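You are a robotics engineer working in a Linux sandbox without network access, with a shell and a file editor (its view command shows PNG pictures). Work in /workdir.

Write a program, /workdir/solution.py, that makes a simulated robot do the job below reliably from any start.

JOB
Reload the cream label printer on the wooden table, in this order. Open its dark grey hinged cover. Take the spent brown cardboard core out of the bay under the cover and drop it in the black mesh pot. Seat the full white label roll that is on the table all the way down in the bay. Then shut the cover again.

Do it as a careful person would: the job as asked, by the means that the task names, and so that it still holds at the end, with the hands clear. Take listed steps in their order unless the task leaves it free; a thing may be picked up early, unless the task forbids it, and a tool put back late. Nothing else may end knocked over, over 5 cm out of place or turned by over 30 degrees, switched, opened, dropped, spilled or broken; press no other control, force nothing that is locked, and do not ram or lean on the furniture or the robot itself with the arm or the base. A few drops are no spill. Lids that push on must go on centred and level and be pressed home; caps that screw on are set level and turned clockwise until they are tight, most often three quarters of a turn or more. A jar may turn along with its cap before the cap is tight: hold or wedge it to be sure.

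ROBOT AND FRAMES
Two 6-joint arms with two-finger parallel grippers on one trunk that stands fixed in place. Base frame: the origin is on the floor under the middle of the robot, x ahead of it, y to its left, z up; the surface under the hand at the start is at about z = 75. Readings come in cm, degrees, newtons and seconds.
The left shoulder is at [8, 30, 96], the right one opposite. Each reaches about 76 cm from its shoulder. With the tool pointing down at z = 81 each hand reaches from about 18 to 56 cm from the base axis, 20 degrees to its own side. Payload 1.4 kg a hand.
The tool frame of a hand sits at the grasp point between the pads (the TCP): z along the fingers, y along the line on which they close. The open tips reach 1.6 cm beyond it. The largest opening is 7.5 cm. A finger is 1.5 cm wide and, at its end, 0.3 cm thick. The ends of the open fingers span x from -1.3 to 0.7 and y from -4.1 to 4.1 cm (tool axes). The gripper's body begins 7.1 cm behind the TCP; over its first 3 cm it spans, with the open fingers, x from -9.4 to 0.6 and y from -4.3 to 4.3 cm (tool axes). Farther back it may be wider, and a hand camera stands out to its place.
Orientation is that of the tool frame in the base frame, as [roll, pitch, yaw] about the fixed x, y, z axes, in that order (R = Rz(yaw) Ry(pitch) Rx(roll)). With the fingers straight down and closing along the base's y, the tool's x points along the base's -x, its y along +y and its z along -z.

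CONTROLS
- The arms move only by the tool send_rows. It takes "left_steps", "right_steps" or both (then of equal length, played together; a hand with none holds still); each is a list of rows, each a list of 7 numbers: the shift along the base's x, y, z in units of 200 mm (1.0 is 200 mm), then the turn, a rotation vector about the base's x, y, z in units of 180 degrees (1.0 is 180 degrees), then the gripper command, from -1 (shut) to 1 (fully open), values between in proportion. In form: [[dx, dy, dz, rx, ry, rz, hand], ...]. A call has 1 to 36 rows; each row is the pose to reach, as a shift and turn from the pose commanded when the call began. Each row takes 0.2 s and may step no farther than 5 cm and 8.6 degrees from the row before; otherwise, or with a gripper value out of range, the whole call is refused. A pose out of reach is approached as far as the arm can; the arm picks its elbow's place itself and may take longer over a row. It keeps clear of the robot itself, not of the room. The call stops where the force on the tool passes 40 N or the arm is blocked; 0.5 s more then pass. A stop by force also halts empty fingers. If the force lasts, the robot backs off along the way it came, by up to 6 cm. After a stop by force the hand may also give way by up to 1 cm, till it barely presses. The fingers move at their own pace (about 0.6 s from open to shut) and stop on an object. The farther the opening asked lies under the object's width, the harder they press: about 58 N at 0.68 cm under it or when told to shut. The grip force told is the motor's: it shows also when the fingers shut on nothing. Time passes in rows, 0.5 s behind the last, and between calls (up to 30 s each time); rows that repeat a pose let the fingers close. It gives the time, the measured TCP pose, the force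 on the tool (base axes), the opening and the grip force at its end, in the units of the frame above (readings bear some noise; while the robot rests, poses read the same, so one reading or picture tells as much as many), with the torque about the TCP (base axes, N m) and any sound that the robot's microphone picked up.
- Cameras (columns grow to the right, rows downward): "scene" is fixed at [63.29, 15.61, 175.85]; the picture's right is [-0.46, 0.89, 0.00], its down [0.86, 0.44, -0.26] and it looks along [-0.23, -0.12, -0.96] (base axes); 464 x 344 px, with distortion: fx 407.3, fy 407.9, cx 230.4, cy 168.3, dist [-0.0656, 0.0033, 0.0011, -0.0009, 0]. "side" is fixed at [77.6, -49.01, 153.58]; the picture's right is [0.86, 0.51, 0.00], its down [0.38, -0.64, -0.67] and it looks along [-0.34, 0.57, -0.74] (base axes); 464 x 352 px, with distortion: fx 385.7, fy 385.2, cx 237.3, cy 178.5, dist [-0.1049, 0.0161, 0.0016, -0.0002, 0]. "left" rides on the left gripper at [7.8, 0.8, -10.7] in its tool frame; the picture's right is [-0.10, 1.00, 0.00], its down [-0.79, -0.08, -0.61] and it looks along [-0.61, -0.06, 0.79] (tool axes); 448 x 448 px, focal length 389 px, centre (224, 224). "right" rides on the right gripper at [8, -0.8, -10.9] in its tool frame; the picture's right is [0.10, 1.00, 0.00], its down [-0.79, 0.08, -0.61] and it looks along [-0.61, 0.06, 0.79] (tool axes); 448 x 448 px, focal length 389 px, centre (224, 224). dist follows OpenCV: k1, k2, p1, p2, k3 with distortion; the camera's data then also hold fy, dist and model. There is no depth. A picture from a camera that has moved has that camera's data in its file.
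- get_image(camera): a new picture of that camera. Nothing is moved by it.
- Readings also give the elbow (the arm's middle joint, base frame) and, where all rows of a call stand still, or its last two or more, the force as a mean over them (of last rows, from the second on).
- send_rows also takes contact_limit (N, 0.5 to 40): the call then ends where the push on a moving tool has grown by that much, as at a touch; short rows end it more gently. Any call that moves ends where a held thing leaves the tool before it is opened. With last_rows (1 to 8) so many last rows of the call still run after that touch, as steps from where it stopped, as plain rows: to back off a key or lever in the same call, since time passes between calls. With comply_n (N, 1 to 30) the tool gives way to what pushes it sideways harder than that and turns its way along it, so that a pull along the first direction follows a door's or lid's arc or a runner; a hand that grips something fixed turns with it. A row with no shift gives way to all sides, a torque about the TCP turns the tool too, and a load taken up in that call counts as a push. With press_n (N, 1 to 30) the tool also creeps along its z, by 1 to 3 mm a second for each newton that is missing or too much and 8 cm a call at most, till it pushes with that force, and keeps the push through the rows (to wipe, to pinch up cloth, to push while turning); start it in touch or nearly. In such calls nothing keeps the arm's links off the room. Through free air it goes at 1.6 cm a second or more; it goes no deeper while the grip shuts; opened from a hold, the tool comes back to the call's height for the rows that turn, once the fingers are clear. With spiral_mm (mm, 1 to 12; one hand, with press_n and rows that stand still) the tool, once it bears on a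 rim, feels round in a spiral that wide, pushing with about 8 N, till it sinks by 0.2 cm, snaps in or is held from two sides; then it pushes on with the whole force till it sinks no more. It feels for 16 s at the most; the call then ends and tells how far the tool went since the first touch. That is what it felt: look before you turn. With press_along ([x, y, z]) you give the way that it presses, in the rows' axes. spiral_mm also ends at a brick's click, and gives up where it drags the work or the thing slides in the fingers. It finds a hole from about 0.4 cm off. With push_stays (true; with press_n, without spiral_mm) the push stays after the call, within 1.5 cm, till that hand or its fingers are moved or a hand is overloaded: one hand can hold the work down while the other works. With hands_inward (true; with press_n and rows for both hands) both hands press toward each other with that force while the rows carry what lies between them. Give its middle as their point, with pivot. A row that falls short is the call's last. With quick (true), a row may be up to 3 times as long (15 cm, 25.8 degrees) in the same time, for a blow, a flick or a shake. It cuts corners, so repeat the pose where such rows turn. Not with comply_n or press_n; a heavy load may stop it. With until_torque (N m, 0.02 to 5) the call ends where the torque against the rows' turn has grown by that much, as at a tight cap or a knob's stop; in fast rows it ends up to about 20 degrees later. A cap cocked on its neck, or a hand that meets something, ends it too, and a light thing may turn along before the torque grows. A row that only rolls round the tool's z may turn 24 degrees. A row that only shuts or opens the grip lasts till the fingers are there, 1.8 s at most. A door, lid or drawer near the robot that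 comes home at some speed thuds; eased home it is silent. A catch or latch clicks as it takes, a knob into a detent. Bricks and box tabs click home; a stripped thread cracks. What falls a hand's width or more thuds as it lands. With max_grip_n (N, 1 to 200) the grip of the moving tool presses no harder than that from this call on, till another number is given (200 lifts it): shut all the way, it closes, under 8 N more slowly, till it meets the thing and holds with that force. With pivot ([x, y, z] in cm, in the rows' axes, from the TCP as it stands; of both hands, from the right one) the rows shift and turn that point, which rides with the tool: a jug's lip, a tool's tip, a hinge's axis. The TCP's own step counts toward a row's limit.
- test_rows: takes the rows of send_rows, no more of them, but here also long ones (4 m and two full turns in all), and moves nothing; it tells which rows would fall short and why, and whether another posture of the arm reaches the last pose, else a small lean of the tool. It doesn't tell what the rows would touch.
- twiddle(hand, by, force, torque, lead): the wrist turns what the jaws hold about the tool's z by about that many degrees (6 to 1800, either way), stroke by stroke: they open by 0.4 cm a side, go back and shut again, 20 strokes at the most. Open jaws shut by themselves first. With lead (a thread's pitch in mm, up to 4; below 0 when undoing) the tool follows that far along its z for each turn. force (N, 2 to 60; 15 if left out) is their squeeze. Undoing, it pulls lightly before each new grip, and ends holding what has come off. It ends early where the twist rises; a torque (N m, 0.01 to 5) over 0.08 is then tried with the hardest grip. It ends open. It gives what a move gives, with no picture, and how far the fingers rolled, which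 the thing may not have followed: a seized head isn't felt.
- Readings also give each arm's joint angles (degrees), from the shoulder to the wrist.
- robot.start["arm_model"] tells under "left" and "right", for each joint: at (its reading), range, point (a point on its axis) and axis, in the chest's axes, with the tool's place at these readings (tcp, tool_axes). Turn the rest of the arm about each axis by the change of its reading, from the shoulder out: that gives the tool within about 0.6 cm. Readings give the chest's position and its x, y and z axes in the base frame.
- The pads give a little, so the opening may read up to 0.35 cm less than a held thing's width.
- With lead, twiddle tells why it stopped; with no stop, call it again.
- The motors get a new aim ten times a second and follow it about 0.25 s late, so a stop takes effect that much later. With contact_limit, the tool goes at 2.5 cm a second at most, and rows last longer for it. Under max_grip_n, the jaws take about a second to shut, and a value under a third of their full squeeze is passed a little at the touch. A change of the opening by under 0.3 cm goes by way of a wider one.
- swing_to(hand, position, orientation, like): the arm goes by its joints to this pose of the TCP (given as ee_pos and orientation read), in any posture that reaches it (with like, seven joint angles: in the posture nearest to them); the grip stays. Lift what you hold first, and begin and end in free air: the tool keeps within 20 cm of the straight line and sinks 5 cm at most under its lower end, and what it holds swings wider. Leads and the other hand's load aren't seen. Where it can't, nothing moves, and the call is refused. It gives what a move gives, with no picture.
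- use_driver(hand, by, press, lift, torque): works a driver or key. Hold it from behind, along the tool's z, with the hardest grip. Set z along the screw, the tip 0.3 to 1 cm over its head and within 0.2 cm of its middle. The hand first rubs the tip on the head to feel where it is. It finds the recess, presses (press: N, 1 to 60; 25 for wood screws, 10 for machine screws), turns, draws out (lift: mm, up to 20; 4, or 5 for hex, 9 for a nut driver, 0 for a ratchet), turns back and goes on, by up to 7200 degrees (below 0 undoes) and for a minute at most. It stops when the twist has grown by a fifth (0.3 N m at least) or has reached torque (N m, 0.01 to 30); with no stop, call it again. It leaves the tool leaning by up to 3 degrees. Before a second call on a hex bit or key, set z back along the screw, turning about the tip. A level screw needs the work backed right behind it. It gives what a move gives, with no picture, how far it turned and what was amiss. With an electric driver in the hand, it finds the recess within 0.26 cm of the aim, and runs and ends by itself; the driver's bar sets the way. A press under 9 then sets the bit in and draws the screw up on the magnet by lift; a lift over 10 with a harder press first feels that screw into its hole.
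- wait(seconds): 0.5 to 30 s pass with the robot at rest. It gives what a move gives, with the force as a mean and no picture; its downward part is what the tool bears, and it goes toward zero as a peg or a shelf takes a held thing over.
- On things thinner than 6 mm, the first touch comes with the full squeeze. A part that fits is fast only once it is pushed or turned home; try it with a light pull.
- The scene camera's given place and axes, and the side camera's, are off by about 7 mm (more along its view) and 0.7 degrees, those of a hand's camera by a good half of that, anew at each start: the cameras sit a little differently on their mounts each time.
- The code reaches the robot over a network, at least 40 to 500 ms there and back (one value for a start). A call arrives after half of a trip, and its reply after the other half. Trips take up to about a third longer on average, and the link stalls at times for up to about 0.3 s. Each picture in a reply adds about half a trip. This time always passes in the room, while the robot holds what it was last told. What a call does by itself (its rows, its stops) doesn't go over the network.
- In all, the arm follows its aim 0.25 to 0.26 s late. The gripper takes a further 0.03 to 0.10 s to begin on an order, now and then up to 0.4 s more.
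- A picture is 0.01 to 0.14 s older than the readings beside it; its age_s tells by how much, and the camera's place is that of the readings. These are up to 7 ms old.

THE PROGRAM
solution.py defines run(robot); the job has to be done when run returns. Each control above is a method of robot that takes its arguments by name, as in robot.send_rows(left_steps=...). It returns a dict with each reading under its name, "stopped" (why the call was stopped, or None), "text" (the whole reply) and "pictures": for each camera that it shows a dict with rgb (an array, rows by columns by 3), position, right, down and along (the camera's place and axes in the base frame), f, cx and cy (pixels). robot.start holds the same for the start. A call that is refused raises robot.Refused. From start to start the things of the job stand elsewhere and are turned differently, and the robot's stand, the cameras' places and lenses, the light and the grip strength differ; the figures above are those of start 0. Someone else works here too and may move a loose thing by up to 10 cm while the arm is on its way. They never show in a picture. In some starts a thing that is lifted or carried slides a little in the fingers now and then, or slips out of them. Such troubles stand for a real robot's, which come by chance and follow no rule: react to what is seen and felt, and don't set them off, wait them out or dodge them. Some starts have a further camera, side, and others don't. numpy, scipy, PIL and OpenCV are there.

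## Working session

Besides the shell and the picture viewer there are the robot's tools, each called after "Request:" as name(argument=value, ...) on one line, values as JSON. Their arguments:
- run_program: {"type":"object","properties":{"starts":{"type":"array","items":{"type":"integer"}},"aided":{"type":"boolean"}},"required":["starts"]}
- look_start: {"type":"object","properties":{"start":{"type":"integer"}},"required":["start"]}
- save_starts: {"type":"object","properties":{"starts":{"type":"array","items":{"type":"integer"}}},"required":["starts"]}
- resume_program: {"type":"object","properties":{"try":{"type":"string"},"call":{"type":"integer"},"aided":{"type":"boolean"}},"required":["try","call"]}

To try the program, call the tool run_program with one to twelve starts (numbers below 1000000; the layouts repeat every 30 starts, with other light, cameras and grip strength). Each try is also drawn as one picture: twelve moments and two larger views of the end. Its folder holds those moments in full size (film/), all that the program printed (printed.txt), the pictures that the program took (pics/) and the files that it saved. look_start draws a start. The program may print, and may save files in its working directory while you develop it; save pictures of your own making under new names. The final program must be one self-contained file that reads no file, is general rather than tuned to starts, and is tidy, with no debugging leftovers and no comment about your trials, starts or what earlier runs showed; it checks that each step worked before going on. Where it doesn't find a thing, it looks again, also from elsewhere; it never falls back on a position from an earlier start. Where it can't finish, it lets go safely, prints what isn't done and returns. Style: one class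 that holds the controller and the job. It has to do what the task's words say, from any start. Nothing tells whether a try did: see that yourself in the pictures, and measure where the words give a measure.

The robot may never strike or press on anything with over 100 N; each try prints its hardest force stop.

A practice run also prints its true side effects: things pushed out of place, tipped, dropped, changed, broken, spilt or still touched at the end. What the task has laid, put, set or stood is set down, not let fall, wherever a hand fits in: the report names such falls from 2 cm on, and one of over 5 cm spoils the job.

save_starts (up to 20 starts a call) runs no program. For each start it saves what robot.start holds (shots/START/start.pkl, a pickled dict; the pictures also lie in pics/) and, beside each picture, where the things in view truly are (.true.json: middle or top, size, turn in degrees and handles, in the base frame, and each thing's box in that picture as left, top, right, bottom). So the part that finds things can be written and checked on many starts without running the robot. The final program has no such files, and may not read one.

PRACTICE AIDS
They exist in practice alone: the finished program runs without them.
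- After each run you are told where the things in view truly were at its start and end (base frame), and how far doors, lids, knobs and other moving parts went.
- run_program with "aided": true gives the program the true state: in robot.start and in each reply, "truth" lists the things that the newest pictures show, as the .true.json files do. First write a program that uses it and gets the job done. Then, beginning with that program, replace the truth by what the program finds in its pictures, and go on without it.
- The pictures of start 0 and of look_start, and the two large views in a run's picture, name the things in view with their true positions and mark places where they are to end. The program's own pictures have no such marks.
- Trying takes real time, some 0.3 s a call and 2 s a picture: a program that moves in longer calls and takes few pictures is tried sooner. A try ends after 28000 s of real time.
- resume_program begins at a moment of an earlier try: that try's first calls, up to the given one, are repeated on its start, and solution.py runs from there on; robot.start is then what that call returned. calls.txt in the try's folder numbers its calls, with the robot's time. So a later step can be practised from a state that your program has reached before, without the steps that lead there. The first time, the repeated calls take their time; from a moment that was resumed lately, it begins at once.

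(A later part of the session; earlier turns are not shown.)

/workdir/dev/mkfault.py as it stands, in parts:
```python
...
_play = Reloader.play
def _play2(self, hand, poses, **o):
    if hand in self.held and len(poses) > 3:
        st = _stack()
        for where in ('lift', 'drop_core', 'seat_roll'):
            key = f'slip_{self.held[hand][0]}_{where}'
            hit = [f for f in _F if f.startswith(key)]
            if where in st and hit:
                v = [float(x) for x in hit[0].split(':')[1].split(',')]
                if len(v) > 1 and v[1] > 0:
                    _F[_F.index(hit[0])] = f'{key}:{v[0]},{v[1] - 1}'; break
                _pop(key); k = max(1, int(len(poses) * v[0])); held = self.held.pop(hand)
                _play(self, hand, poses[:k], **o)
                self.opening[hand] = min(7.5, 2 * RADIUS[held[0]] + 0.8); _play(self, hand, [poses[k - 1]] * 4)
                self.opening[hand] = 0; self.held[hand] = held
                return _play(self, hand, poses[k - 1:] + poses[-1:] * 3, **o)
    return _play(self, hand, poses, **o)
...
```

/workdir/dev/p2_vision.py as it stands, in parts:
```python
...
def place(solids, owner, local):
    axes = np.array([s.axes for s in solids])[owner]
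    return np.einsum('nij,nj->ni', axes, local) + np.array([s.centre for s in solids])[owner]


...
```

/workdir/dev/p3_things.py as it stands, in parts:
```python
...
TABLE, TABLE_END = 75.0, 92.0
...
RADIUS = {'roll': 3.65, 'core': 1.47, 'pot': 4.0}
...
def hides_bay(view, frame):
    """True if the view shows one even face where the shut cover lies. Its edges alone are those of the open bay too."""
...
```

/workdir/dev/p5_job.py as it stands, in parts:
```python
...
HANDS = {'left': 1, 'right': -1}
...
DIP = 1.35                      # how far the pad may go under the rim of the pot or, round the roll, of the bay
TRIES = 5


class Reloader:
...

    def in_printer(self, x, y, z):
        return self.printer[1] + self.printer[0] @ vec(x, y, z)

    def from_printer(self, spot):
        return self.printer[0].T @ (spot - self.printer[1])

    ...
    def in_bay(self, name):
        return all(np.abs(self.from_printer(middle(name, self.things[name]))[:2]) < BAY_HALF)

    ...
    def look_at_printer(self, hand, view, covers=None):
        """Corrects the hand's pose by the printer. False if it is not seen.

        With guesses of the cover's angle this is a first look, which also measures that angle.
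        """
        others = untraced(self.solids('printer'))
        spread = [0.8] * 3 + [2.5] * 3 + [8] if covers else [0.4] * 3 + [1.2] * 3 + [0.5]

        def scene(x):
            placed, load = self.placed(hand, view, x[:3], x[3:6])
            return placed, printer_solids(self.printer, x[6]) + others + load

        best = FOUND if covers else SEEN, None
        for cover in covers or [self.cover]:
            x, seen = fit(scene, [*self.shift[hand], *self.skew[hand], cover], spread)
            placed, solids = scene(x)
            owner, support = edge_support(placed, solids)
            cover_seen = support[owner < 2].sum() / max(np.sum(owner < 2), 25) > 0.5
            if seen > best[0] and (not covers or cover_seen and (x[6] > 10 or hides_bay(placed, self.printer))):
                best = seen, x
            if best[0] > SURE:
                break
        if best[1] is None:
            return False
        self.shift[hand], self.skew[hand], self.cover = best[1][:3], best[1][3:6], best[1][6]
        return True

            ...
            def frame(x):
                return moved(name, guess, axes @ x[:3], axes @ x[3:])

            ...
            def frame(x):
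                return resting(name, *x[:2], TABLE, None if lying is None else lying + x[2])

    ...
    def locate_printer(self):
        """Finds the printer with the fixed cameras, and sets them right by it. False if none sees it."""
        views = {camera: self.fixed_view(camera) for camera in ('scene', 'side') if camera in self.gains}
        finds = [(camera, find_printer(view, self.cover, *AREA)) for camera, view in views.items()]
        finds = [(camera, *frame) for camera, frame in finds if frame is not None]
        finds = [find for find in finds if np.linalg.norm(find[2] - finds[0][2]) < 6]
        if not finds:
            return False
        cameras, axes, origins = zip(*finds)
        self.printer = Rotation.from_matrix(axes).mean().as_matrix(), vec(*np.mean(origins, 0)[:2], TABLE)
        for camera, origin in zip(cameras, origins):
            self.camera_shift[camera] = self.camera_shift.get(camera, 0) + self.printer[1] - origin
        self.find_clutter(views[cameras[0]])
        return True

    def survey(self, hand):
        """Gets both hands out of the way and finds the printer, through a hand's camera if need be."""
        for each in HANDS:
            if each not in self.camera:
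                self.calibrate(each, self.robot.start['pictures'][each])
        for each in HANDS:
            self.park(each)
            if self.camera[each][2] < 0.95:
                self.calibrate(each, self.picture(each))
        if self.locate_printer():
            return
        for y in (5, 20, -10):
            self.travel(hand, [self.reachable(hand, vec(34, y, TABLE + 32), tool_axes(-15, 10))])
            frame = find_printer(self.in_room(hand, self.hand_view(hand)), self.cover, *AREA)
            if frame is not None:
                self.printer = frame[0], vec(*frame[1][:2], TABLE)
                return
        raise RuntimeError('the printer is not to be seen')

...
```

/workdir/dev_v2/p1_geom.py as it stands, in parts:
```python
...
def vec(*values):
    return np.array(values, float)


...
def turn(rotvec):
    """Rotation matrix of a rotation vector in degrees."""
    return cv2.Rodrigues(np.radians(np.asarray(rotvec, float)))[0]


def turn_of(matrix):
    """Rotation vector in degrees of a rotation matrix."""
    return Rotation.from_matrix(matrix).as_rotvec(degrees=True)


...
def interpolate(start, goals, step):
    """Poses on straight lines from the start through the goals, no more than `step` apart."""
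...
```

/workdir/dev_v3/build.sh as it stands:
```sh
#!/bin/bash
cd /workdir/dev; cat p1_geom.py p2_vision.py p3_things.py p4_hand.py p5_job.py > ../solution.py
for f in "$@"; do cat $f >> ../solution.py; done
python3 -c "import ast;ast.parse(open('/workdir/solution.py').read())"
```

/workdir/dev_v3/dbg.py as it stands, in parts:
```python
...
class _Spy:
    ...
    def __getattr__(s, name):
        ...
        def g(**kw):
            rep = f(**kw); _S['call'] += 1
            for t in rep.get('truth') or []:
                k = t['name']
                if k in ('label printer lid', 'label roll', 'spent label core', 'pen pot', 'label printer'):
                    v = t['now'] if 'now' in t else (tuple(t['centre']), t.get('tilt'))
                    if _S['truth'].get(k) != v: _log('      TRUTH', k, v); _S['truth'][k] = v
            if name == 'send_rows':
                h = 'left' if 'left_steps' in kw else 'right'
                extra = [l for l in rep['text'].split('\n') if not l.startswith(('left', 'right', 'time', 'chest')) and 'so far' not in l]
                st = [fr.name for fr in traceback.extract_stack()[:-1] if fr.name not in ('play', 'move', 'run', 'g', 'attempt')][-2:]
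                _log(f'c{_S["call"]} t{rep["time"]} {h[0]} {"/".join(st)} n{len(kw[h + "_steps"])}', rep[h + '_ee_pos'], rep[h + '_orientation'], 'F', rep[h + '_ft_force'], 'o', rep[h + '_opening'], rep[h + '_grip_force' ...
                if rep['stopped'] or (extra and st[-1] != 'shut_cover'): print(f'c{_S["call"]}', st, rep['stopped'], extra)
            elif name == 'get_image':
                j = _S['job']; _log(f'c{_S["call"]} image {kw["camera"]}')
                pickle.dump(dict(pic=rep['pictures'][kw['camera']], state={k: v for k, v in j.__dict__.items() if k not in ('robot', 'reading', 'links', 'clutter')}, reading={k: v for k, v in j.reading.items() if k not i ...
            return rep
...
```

```bash
cd /workdir/dev; python3 - <<'EOF'
s=open('p5_job.py').read()
s=s.replace('''            if seen > best[0] and (not covers or cover_seen and (x[6] > 10 or hides_bay(placed, self.printer))):
                best = seen, x
''','''            if covers and not (cover_seen and (x[6] > 10 or hides_bay(placed, self.printer))):
                continue
            if seen > best[0] and np.linalg.norm(x[:3]) < MOST_SHIFT and np.linalg.norm(x[3:6]) < MOST_SKEW:
                best = seen, x
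''')
s=s.replace('''TRIES = 5
''','''MOST_SHIFT, MOST_SKEW = 3.5, 10.0       # a hand is never farther off its reading: the printer has been moved
TRIES = 6
''')
s=s.replace('''        self.printer = Rotation.from_matrix(axes).mean().as_matrix(), vec(*np.mean(origins, 0)[:2], TABLE)
''','''        self.set_printer(Rotation.from_matrix(axes).mean().as_matrix(), np.mean(origins, 0))
''')
s=s.replace('''                self.printer = frame[0], vec(*frame[1][:2], TABLE)
                return
''','''                self.set_printer(*frame)
                return
''')
s=s.replace('''    def in_printer(self, x, y, z):''','''    def set_printer(self, axes, origin):
        """Notes the printer's place. If it has moved, what was measured by it no longer holds."""
        if self.printer is not None and (np.linalg.norm(self.from_printer(origin)[:2]) > 1.2
                                         or np.linalg.norm(turn_of(axes @ self.printer[0].T)) > 3):
            self.shift, self.skew = ({hand: np.zeros(3) for hand in HANDS} for _ in range(2))
            self.things = {name: frame for name, frame in self.things.items() if not self.in_bay(name)}
        self.printer = axes, vec(*origin[:2], TABLE)

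    def in_printer(self, x, y, z):''')
open('p5_job.py','w').write(s)
s=open('mkfault.py').read()
s=s.replace('''                self.opening[hand] = min(7.5, 2 * RADIUS[held[0]] + 0.8); _play(self, hand, [poses[k - 1]] * 4)
''','''                at = poses[k - 1]
                if len(v) > 2:
                    at = at[0], at[1] @ turn([0, v[2], 0]); _play(self, hand, interpolate(poses[k - 1], [at], 2), **o)
                self.opening[hand] = min(7.5, 2 * RADIUS[held[0]] + 1.8); _play(self, hand, [at] * 6)
                _play(self, hand, interpolate(at, [poses[k - 1]], 2))
''').replace("f'{key}:{v[0]},{v[1] - 1}'","f'{key}:' + ','.join(map(str, [v[0], v[1] - 1] + v[2:]))")
open('mkfault.py','w').write(s)
s=open('dbg.py').read()
s=s.replace("if fr.name not in ('play', 'move', 'run', 'g', 'attempt')","if fr.name not in ('play', 'move', 'run', 'g', 'attempt', '_play2', '_settle2', '_find2', '_lot2')")
open('dbg.py','w').write(s)
EOF
python3 mkfault.py 122=late_roll:2,-2.5+late_pot:-3,2+printer_open_cover:-4,5,15 126=slip_core_drop_core:0.7+slip_roll_lift:0.8,0,45 123=slip_core_drop_core:0.9,0,30+slip_roll_seat_roll:0.9,0 129=slip_core_lift:0.55,0,-15+slip_roll_lift:0.6,0,40 && ./build.sh dbg.py fault.py
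```

```text
(no output)
```

Request:
run_program(starts=[122,126,123,129])

```text
start 122: the program ran to its end; ended at 300 s after 179 calls; force stops 0; side effects: none; picture: runs/021_start122/film.png
truly, at the start (base frame, cm): label printer lid middle [53.1, 3.0, 85.9], turned to -0.0 degrees (shut 0.0, open 105.0); pen pot middle [44.3, -11.7, 79.9], turned 15.0 degrees; label roll middle [57.4, 24.1, 79.0], turned 8.0 degrees; packing tape roll middle [49.9, 41.1, 81.0], turned -89.0 degrees; print button middle [43.4, 7.2, 85.6], slid to -0.0 (shut 0.0, open 0.3); printer power switch middle [43.4, -1.4, 85.6], turned to 12.0 degrees (shut -12.0, open 12.0); label printer middle [45.2, 3.0, 80.2], turned -90.0 degrees; label printer cord middle [68.3, -9.9, 78.5]; flat adapter box lid middle [83.7, 31.6, 79.8], turned to -0.0 degrees (shut 0.0, open 170.0)
truly, at the end (base frame, cm): label printer lid middle [53.1, 3.0, 85.9], turned to -0.0 degrees (shut 0.0, open 105.0); spent label core middle [44.0, -11.4, 79.4], turned -120.0 degrees; pen pot middle [44.7, -10.8, 79.9], turned 7.0 degrees; label roll middle [53.4, 2.9, 81.0], turned -48.0 degrees; printer roll bay top [53.2, 3.0, 77.0], turned -90.0 degrees; packing tape roll middle [49.9, 41.1, 81.0], turned -89.0 degrees
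truly, parts that move: label printer lid turns from 0 (shut) to 105 (open) degrees: -0 at the start, -0 to 102.6 on the way, -0 at the end; print button slides from 0 (shut) to 3 (open) mm: -0 at the start, -0 to -0 on the way, -0 at the end; printer power switch turns from -12 (shut) to 12 (open) degrees: 12 at the start, 12 to 12 on the way, 12 at the end; flat adapter box lid turns from 0 (shut) to 170 (open) degrees: -0 at the start, -0 to -0 on the way, -0 at the end; gashed adapter box lid turns from 0 (shut) to 170 (open) degrees: -0 at the start, -0 to -0 on the way, -0 at the end; long box lid turns from 0 (shut) to 170 (open) degrees: -0 at the start, -0 to -0 on the way, -0 at the end
FAULT printer_open_cover:-4,5,15 at call 5
c11 trouble: the left camera does not make out the printer
FAULT late_pot:-3,2 at call 65
c78 trouble: the pot is no longer where it was
FAULT late_roll:2,-2.5 at call 109
c112 trouble: the roll is no longer where it was
The core is in the pot, the roll is seated and the cover is shut.

start 126: the program ran to its end; ended at 378 s after 203 calls; force stops 0; side effects: none; picture: runs/021_start126/film.png
truly, at the start (base frame, cm): label printer lid middle [53.1, 3.0, 85.9], turned to -0.0 degrees (shut 0.0, open 105.0); pen pot middle [43.4, -16.8, 79.9], turned 127.0 degrees; label roll middle [41.2, 25.5, 79.0], turned 158.0 degrees; packing tape roll middle [49.9, 41.1, 81.0], turned -89.0 degrees; print button middle [43.4, 7.2, 85.6], slid to -0.0 (shut 0.0, open 0.3); printer power switch middle [43.4, -1.4, 85.6], turned to 12.0 degrees (shut -12.0, open 12.0); label printer middle [45.2, 3.0, 80.2], turned -90.0 degrees; label printer cord middle [68.3, -9.9, 78.5]; flat adapter box lid middle [83.7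, 31.6, 79.8], turned to -0.0 degrees (shut 0.0, open 170.0)
truly, at the end (base frame, cm): label printer lid middle [61.3, 3.0, 92.3], turned to 103.2 degrees (shut 0.0, open 105.0); spent label core middle [51.3, -9.1, 76.4], turned -62.0 degrees; pen pot middle [43.4, -16.8, 79.9], turned 127.0 degrees; label roll middle [41.2, 25.5, 79.0], turned 158.0 degrees; printer roll bay top [53.3, 3.0, 77.0], turned -90.0 degrees; packing tape roll middle [49.9, 41.1, 81.0], turned -89.0 degrees; free end of the full spare tape roll middle [32.4, 84.0, 98.4], turned to 0.0 degrees (shut -10.0, open 178.0)
truly, parts that move: label printer lid turns from 0 (shut) to 105 (open) degrees: -0 at the start, -0 to 103.2 on the way, 103.2 at the end; print button slides from 0 (shut) to 3 (open) mm: -0 at the start, -0 to -0 on the way, -0 at the end; printer power switch turns from -12 (shut) to 12 (open) degrees: 12 at the start, 12 to 12 on the way, 12 at the end; flat adapter box lid turns from 0 (shut) to 170 (open) degrees: -0 at the start, -0 to -0 on the way, -0 at the end; free end of the full spare tape roll turns from -10 (shut) to 178 (open) degrees: 0 at the start, 0 to 0 on the way, 0 at the end; gashed adapter box lid turns from 0 (shut) to 170 (open) degrees: -0 at the start, -0 to -0 on the way, -0 at the end
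FAULT slip_core_drop_core:0.7 at call 59
c61 ['drop_core', 'travel'] None ['heard: thud']
c63 trouble: the core has slipped out of the fingers
c89 trouble: the core is no longer where it was
c126 trouble: the fingers do not get round the core
c151 trouble: the core is no longer where it was
c175 trouble: the core is no longer where it was
c199 trouble: the core is no longer where it was
Stopped: the core is no longer where it was. Not done: dropping the core in the pot, seating the roll, shutting the cover.

start 123: the program ran to its end; ended at 391 s after 225 calls; force stops 0; side effects: none; picture: runs/021_start123/film.png
truly, at the start (base frame, cm): label printer lid middle [53.1, 3.0, 85.9], turned to -0.0 degrees (shut 0.0, open 105.0); pen pot middle [53.3, -22.6, 79.9], turned 20.0 degrees; label roll middle [40.5, 23.1, 79.0], turned -159.0 degrees; packing tape roll middle [49.9, 41.1, 81.0], turned -89.0 degrees; print button middle [43.4, 7.2, 85.6], slid to -0.0 (shut 0.0, open 0.3); printer power switch middle [43.4, -1.4, 85.6], turned to 12.0 degrees (shut -12.0, open 12.0); label printer middle [45.2, 3.0, 80.2], turned -90.0 degrees; label printer cord middle [68.3, -9.9, 78.5]; flat adapter box lid middle [83.7, 31.6, 79.8], turned to -0.0 degrees (shut 0.0, open 170.0)
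truly, at the end (base frame, cm): label printer lid middle [61.5, 3.0, 92.3], turned to 105.0 degrees (shut 0.0, open 105.0); spent label core middle [49.4, -41.3, 76.4], turned -105.0 degrees; pen pot middle [55.4, -23.0, 79.9], turned 17.0 degrees; label roll middle [40.5, 23.1, 79.0], turned -159.0 degrees; printer roll bay top [53.2, 3.0, 77.0], turned -90.0 degrees; packing tape roll middle [49.9, 41.1, 81.0], turned -89.0 degrees; free end of the full spare tape roll middle [32.4, 84.0, 98.4], turned to 0.0 degrees (shut -10.0, open 178.0)
truly, parts that move: label printer lid turns from 0 (shut) to 105 (open) degrees: -0 at the start, -0 to 105 on the way, 105 at the end; print button slides from 0 (shut) to 3 (open) mm: -0 at the start, -0 to -0 on the way, -0 at the end; printer power switch turns from -12 (shut) to 12 (open) degrees: 12 at the start, 12 to 12 on the way, 12 at the end; flat adapter box lid turns from 0 (shut) to 170 (open) degrees: -0 at the start, -0 to -0 on the way, -0 at the end; free end of the full spare tape roll turns from -10 (shut) to 178 (open) degrees: 0 at the start, 0 to 0 on the way, 0 at the end; gashed adapter box lid turns from 0 (shut) to 170 (open) degrees: -0 at the start, -0 to -0 on the way, -0 at the end
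FAULT slip_core_drop_core:0.9,0,30 at call 57
c60 ['drop_core', 'travel'] None ['heard: thud']
c62 trouble: the core has slipped out of the fingers
c109 trouble: the pot is no longer where it was
c133 trouble: the pot is no longer where it was
c159 trouble: the pot is no longer where it was
c189 trouble: the pot is no longer where it was
c208 trouble: the pot is no longer where it was
Stopped: the pot is no longer where it was. Not done: dropping the core in the pot, seating the roll, shutting the cover.

start 129: the program ran to its end; ended at 305 s after 177 calls; force stops 0; side effects: none; picture: runs/021_start129/film.png
truly, at the start (base frame, cm): label printer lid middle [48.1, 3.0, 85.9], turned to -0.0 degrees (shut 0.0, open 105.0); pen pot middle [45.2, -31.3, 79.9], turned -130.0 degrees; label roll middle [46.9, 17.5, 79.0], turned -86.0 degrees; packing tape roll middle [44.9, 41.1, 81.0], turned -89.0 degrees; print button middle [38.4, 7.2, 85.6], slid to -0.0 (shut 0.0, open 0.3); label printer middle [40.2, 3.0, 80.2], turned -90.0 degrees; printer power switch middle [38.4, -1.4, 85.6], turned to 12.0 degrees (shut -12.0, open 12.0); label printer cord middle [63.3, -9.9, 78.5]; flat adapter box lid middle [78.7, 31.6, 79.8], turned to -0.0 degrees (shut 0.0, open 170.0); flat adapter box middle [78.7, 31.2, 77.4], turned -92.0 degrees; gashed adapter box lid middle [78.6, 19.9, 79.8], turned to -0.0 degrees (shut 0.0, open 170.0); gashed adapter box middle [78.6, 19.5, 77.4], turned -92.0 degrees; long box lid middle [79.6, 45.4, 82.9], turned to -0.0 degrees (shut 0.0, open 170.0); label printer plug middle [74.7, -4.9, 77.1], turned -86.0 degrees; long box middle [79.6, 45.7, 78.9], turned -95.0 degrees
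truly, at the end (base frame, cm): label printer lid middle [48.1, 3.0, 85.9], turned to -0.0 degrees (shut 0.0, open 105.0); spent label core middle [45.9, -31.4, 79.4], turned -107.0 degrees; pen pot middle [45.2, -31.3, 79.9], turned -130.0 degrees; label roll middle [48.4, 3.0, 81.0], turned -120.0 degrees; packing tape roll middle [44.9, 41.1, 81.0], turned -89.0 degrees
truly, parts that move: label printer lid turns from 0 (shut) to 105 (open) degrees: -0 at the start, -0 to 105 on the way, -0 at the end; print button slides from 0 (shut) to 3 (open) mm: -0 at the start, -0 to -0 on the way, -0 at the end; printer power switch turns from -12 (shut) to 12 (open) degrees: 12 at the start, 12 to 12 on the way, 12 at the end; flat adapter box lid turns from 0 (shut) to 170 (open) degrees: -0 at the start, -0 to -0 on the way, -0 at the end; gashed adapter box lid turns from 0 (shut) to 170 (open) degrees: -0 at the start, -0 to -0 on the way, -0 at the end; long box lid turns from 0 (shut) to 170 (open) degrees: -0 at the start, -0 to -0 on the way, -0 at the end
FAULT slip_core_lift:0.55,0,-15 at call 50
c55 trouble: the core has slipped out of the fingers
FAULT slip_roll_lift:0.6,0,40 at call 109
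c114 trouble: the roll has slipped out of the fingers
The core is in the pot, the roll is seated and the cover is shut.
```

```bash
cd /workdir/dev; ls; wc -l p*.py dbg.py mkfault.py; cat build.sh; cat p1_geom.py p2_vision.py
```

```text
D2.pkl
__pycache__
base.py
build.sh
dbg.py
fault.py
joint.py
kin.py
lib.py
m.png
mkfault.py
mont.py
ov.py
p1_geom.py
p2_vision.py
p3_things.py
p4_hand.py
p5_job.py
reg.py
scenes0.png
scenes1.png
scenes2.png
summ.py
summ2.py
t1.py
t10.py
t11.py
t12.py
t13.py
t14.py
t15.py
t16.py
t17.py
t18.py
t19.py
t2.py
t20.py
t21.py
t22.py
t23.pkl
t23.py
t24.py
t25.py
t26.py
t3.pkl
t3.py
t4.py
t5.py
t6.py
t7.py
t8.py
t9.py
vis.py
   54 p1_geom.py
  254 p2_vision.py
  176 p3_things.py
   99 p4_hand.py
  802 p5_job.py
   71 dbg.py
   65 mkfault.py
 1521 total
#!/bin/bash
cd /workdir/dev; cat p1_geom.py p2_vision.py p3_things.py p4_hand.py p5_job.py > ../solution.py
for f in "$@"; do cat $f >> ../solution.py; done
python3 -c "import ast;ast.parse(open('/workdir/solution.py').read())"
"""Reloads the label printer: cover open, core into the pot, new roll in, cover shut.

Lengths are in cm and angles in degrees unless a name says otherwise. Things are found by
fitting simple solids to the edges in a picture. In a hand camera the same fit also tells
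how far the hand is truly turned from its reading, and that is allowed for in every move.
"""
from collections import namedtuple

import cv2
import numpy as np
from scipy.spatial.transform import Rotation

# ---------------------------------------------------------------- geometry

UP = np.array([0.0, 0.0, 1.0])
EYE = np.eye(3)


def vec(*values):
    return np.array(values, float)


def unit(v):
    return v / np.maximum(np.linalg.norm(v, axis=-1, keepdims=True), 1e-9)


def turn(rotvec):
    """Rotation matrix of a rotation vector in degrees."""
    return cv2.Rodrigues(np.radians(np.asarray(rotvec, float)))[0]


def turn_of(matrix):
    """Rotation vector in degrees of a rotation matrix."""
    return Rotation.from_matrix(matrix).as_rotvec(degrees=True)


def heading_of(direction):
    return np.degrees(np.arctan2(direction[1], direction[0]))


def tool_axes(heading, lean):
    """Fingers down, closing level, their tips leaning out along the heading."""
    return turn([0, 0, heading]) @ turn([0, -lean, 0]) @ np.diag([-1.0, 1.0, -1.0])


def interpolate(start, goals, step):
    """Poses on straight lines from the start through the goals, no more than `step` apart."""
    poses = []
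    for (a, a_axes), (b, b_axes) in zip([start, *goals], goals):
        swing = turn_of(b_axes @ a_axes.T)
        count = int(max(np.linalg.norm(b - a) / step, np.linalg.norm(swing) / min(7.0, 4 * step))) + 1
        poses += [(a + (b - a) * k / count, turn(swing * k / count) @ a_axes) for k in range(1, count + 1)]
    return poses


# ---------------------------------------------------------------- edge fitting

# A box, or a cylinder about its z, with half sizes. Only solids that are `traced` give edges.
Solid = namedtuple('Solid', 'round axes centre half bevel colour traced')
View = namedtuple('View', 'rgb position axes lens mask')
Edges = namedtuple('Edges', 'owner local normal contrast')

HUE_GAIN = 2.0
GREY_TINT = vec(1, 1.14, 1.28)
COLOURS = {'wood': (135, 95, 25), 'cream': (132, 148, 175), 'shade': (72, 84, 100), 'grey': (45, 58, 75),
           'black': (25, 25, 30), 'green': (15, 105, 80), 'white': (150, 160, 185), 'pale': (138, 148, 124),
           'card': (110, 88, 70), 'hollow': (50, 38, 30), 'wall': (105, 120, 145)}


def box(frame, low, high, colour, bevel=0.0, traced=True):
    axes, origin = frame
    low, high = np.array(low, float), np.array(high, float)
    return Solid(False, axes, origin + axes @ (low + high) / 2, (high - low) / 2, bevel, colour, traced)


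def cylinder(frame, radius, low, high, colour, traced=True):
    axes, origin = frame
    return Solid(True, axes, origin + axes[:, 2] * (low + high) / 2,
                 vec(radius, radius, (high - low) / 2), 0.0, colour, traced)


def white_balance(picture):
    """Gains that give a picture's greys, which is all that is far bluer than the wood, their usual tint."""
    colours = cv2.blur(picture['rgb'], (3, 3)).reshape(-1, 3) + 1.0
    colours = colours[colours.sum(1) > 70]
    blueness = colours[:, 2] / colours[:, 0]
    greys = colours[blueness >= min(3.2 * np.percentile(blueness, 12), np.percentile(blueness, 90))]
    gains = GREY_TINT / np.median(greys / greys[:, :1], 0)
    return gains / gains.mean()


def make_view(picture, gains):
    lens = (picture['f'], picture.get('fy', picture['f']), picture['cx'], picture['cy'],
            picture.get('dist', np.zeros(5)))
    axes = np.array([picture['right'], picture['down'], picture['along']], float)
    rgb = cv2.GaussianBlur((picture['rgb'] * gains).astype(np.float32), (0, 0), 0.7)
    return View(rgb, np.array(picture['position'], float), Rotation.from_matrix(axes).as_matrix(),
                lens, np.ones(rgb.shape[:2], np.float32))


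def project(view, points):
    fx, fy, cx, cy, (k1, k2, p1, p2, k3) = view.lens
    seen = (points - view.position) @ view.axes.T
    x, y = np.moveaxis(np.clip(seen[..., :2] / np.maximum(seen[..., 2:], 0.1), -1.2, 1.2), -1, 0)
    r = x * x + y * y
    gain = 1 + r * (k1 + r * (k2 + r * k3))
    return np.stack([fx * (x * gain + 2 * p1 * x * y + p2 * (r + 2 * x * x)) + cx,
                     fy * (y * gain + p1 * (r + 2 * y * y) + 2 * p2 * x * y) + cy], -1)


def sample(image, pixels):
    """Image values at pixel positions of any shape; zero outside the image."""
    flat = pixels.reshape(-1, 2).astype(np.float32)
    grid = np.concatenate([flat, np.zeros((-len(flat) % 256 + 256, 2), np.float32)]).reshape(-1, 256, 2)
    values = cv2.remap(image, grid, None, cv2.INTER_LINEAR)
    return values.reshape(-1, *image.shape[2:])[:len(flat)].reshape(pixels.shape[:-1] + image.shape[2:])


def ray_depths(solid, origin, rays):
    """How far each ray goes until it meets the solid; infinite where it misses."""
    start = solid.axes.T @ (origin - solid.centre)
    rays = rays @ solid.axes + 1e-9
    half = solid.half - 0.3 * solid.bevel
    a, b = (-half - start) / rays, (half - start) / rays
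    enter, leave = np.minimum(a, b).max(1), np.maximum(a, b).min(1)
    if solid.round:
        square = (rays[:, :2] ** 2).sum(1)
        middle = -(rays[:, :2] @ start[:2]) / square
        spread = middle ** 2 - (start[:2] @ start[:2] - half[0] ** 2) / square
        root = np.sqrt(np.maximum(spread, 0))
        enter = np.maximum(enter, middle - root)
        leave = np.where(spread > 0, np.minimum(leave, middle + root), -np.inf)
    return np.where((enter < leave) & (enter > 0), enter, np.inf)


def outline(solid, eye, spacing):
    """Points on the solid's outline as seen from the eye, and their outward directions (own axes)."""
    eye = solid.axes.T @ (eye - solid.centre)
    points, tangents, outward = [], [], []

    def along(half):
        count = max(2, int(2 * half / spacing))
        return (np.arange(count) + 0.5) / count * 2 * half - half

    if solid.round:
        radius, _, height = solid.half
        angles = along(np.pi * radius) / radius
        ring = np.stack([np.cos(angles), np.sin(angles), 0 * angles], 1)
        for end in (-1, 1):
            rim = ring[(ring @ eye > radius) != (end * eye[2] > height)]
            points.append(rim * radius + end * height * UP)
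            tangents.append(np.cross(UP, rim))
            outward.append(rim + end * UP)
        if height > spacing and np.hypot(*eye[:2]) > radius:
            for side in (-1, 1):
                angle = np.arctan2(eye[1], eye[0]) + side * np.arccos(radius / np.hypot(*eye[:2]))
                out = vec(np.cos(angle), np.sin(angle), 0)
                points.append(out * radius + along(height)[:, None] * UP)
                tangents.append(0 * points[-1] + UP)
                outward.append(0 * points[-1] + out)
    else:
        inner = solid.half - solid.bevel
        for k, i, j in ((0, 1, 2), (1, 2, 0), (2, 0, 1)):
            for si, sj in ((1, 1), (1, -1), (-1, 1), (-1, -1)):
                if (si * eye[i] > solid.half[i]) != (sj * eye[j] > solid.half[j]) and inner[k] > spacing / 3:
                    out = si * EYE[i] + sj * EYE[j]
                    points.append(out * inner + along(inner[k])[:, None] * EYE[k])
                    tangents.append(0 * points[-1] + EYE[k])
                    outward.append(0 * points[-1] + out)
    points, tangents, outward = (np.concatenate(part + [np.zeros((0, 3))]) for part in (points, tangents, outward))
    normal = unit(np.cross(points - eye, tangents))
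    normal *= np.sign((normal * outward).sum(1))[:, None]
    return points + solid.bevel * normal, normal


def place(solids, owner, local):
    axes = np.array([s.axes for s in solids])[owner]
    return np.einsum('nij,nj->ni', axes, local) + np.array([s.centre for s in solids])[owner]


def find_edges(view, solids):
    """The outline points that the view should show, each with the change of colour across it."""
    pixel = np.array([np.linalg.norm(s.centre - view.position) / view.lens[0] for s in solids])
    parts = [(k, *outline(s, view.position, max(0.3, 3 * pixel[k]))) for k, s in enumerate(solids) if s.traced]
    owner = np.concatenate([np.full(len(points), k) for k, points, _ in parts])
    local, normal = (np.concatenate([part[i] for part in parts]) for i in (1, 2))
    step = normal * (0.1 + pixel[owner])[:, None]
    inside, outside = (place(solids, owner, local + sign * step) for sign in (-1, 1))
    rays = unit(np.concatenate([inside, outside]) - view.position)
    on_table = (rays[:, 2] < 0) & (view.position[0] + rays[:, 0] * (TABLE - view.position[2]) / rays[:, 2] < TABLE_END)
    depths = np.array([ray_depths(s, view.position, rays) for s in solids]
                      + [np.where(on_table, 1e3, np.inf), np.full(len(rays), 2e3)])
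    near, far = np.split(depths.argmin(0), 2)
    shades = np.log(np.array([COLOURS[s.colour] for s in solids] + [COLOURS['wood'], COLOURS['wall']]) + 15.0)
    contrast = shades[far] - shades[near]
    a, b = project(view, inside), project(view, outside)
    keep = ((near == owner) & (np.linalg.norm(contrast, axis=1) > 0.25) & (sample(view.mask, a) > 0.99)
            & (sample(view.mask, b) > 0.99)
            & (np.split(depths.min(0), 2)[1] > np.linalg.norm(outside - view.position, axis=1) - 0.6))
    return Edges(owner[keep], local[keep], unit(b - a)[keep], contrast[keep])


def likeness(change, contrast):
    """How much of a change of colour goes the way of the contrast, less where it also goes otherwise."""
    match = (change * unit(contrast)).sum(-1)
    return match * np.abs(match) / (np.linalg.norm(change, axis=-1) + 1e-6)


def hue_of(shades):
    return shades - shades.mean(-1, keepdims=True)


def edge_profiles(view, edges, pixels, reach):
    """How much like its edge the picture looks at each pixel step across each outline point."""
    offsets = np.arange(-reach - 3, reach + 4)
    spots = pixels[:, None] + offsets[None, :, None] * edges.normal[:, None]
    colour, known = sample(view.rgb, spots), sample(view.mask, spots) > 0.99
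    change = (colour[:, 4:-2] - colour[:, 2:-4]) / ((colour[:, 6:] + colour[:, :-6]) / 2 + 15)
    contrast = edges.contrast[:, None]
    tinted = np.linalg.norm(hue_of(contrast), axis=-1) > 0.2        # shade may swap light and dark, but not hues
    match = np.maximum(likeness(change, contrast), HUE_GAIN * likeness(hue_of(change), hue_of(contrast)) * tinted)
    return offsets[3:-3], np.maximum(match, 0) * known[:, 6:] * known[:, :-6]


def edge_support(view, solids):
    """For each outline point, its solid and how well the picture bears it out, from 0 to 1."""
    edges = find_edges(view, solids)
    if not len(edges.owner):
        return edges.owner, np.zeros(0)
    _, match = edge_profiles(view, edges, project(view, place(solids, edges.owner, edges.local)), 5)
    best = match[:, 4:7].max(1)
    return edges.owner, np.clip(best / 0.15, 0, 1) * (best / (match.max(1) + 1e-6)) ** 2


def refine(scene, x, prior, spread, widths):
    """Moves the parameters x of scene(x) -> (view, solids) until the outlines lie on the edges."""
    x = np.array(x, float)
    for width in widths:
        view, solids = scene(x)
        edges = find_edges(view, solids)
        if len(edges.owner) < 8:
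            break
        pixels = project(view, place(solids, edges.owner, edges.local))
        slopes = []
        for nudge in np.eye(len(x)) * 0.02:
            other, nudged = scene(x + nudge)
            slopes.append(((project(other, place(nudged, edges.owner, edges.local)) - pixels) * edges.normal).sum(1) / 0.02)
        slopes = np.array(slopes).T
        offsets, match = edge_profiles(view, edges, pixels, int(3 * width) + 2)
        match = match ** 3 / (match ** 2 + 0.2 ** 2) * match / (match.max(1, keepdims=True) + 0.05)
        step = np.zeros(len(x))
        for _ in range(6):
            pull = match * np.exp(-0.5 * ((offsets - (slopes @ step)[:, None]) / width) ** 2)
            total = pull.sum(1) + 1e-9
            weight = total / (total + 0.1) / (4 + width ** 2)
            step = np.linalg.solve(slopes.T @ (slopes * weight[:, None]) + np.diag(spread ** -2.0),
                                   slopes.T @ (weight * (pull @ offsets) / total) + (prior - x) / spread ** 2)
        x += step
    return x


def blurred_match(view, shade, edges, pixels, gap):
    """How well a blurred log picture bears out the edges at those pixels, and where it can tell."""
    across = edges.normal * gap
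    known = sample(view.mask, pixels + 2 * across) * sample(view.mask, pixels - 2 * across) > 0.99
    change = sample(shade, pixels + across) - sample(shade, pixels - across)
    match = (change * unit(edges.contrast)).sum(-1)
    return np.tanh(match / 0.4) * np.abs(match) / (np.linalg.norm(change, axis=-1) + 1e-6) * known, known


def best_guesses(scene, prior, spread, count):
    """Parameters drawn round the prior whose outlines lie best on the picture's blurred edges."""
    view, solids = scene(prior)
    edges = find_edges(view, solids)
    if len(edges.owner) < 8:
        return []
    edges = Edges(*(part[::1 + len(edges.owner) // 120] for part in edges))
    pixels = project(view, place(solids, edges.owner, edges.local))
    slopes = []
    for nudge in np.diag(spread) * 0.1:
        other, nudged = scene(prior + nudge)
        slopes.append((project(other, place(nudged, edges.owner, edges.local)) - pixels) * 10)
    draws = np.random.default_rng(0).normal(size=(4000, len(prior)))
    shifts = np.einsum('dk,knc->dnc', draws, np.array(slopes))
    blur = np.clip(shifts.std() / 8, 1.5, 6)
    shade = cv2.GaussianBlur(np.log(view.rgb + 15), (0, 0), blur)
    score = blurred_match(view, shade, edges, pixels + shifts, blur)[0].mean(1) - 0.01 * (draws ** 2).sum(1)
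    guesses = []
    for _ in range(count):
        k = score.argmax()
        guesses.append(prior + draws[k] * spread)
        score[np.abs(shifts.mean(1) - shifts[k].mean(0)).max(1) < 2 * blur] = -np.inf
    return guesses


def fit(scene, prior, spread):
    """The best fitting parameters near the prior, and the share of the outline that is seen there."""
    prior, spread = np.array(prior, float), np.array(spread, float)
    results = []
    starts = [(guess, (8, 5, 3, 2)) for guess in [prior] + best_guesses(scene, prior, spread, 3)]
    for guess, widths in starts + [(prior, (3, 2))]:
        x = refine(scene, guess, prior, spread, widths)
        support = edge_support(*scene(x))[1]
        results.append((support.sum() / (len(support) + 20) - 0.005 * (((x - prior) / spread) ** 2).sum(), x))
    x = refine(scene, max(results, key=lambda result: result[0])[1], prior, spread, (2, 1.5, 1.5))
    support = edge_support(*scene(x))[1]
    return x, support.sum() / max(len(support), 25)
```

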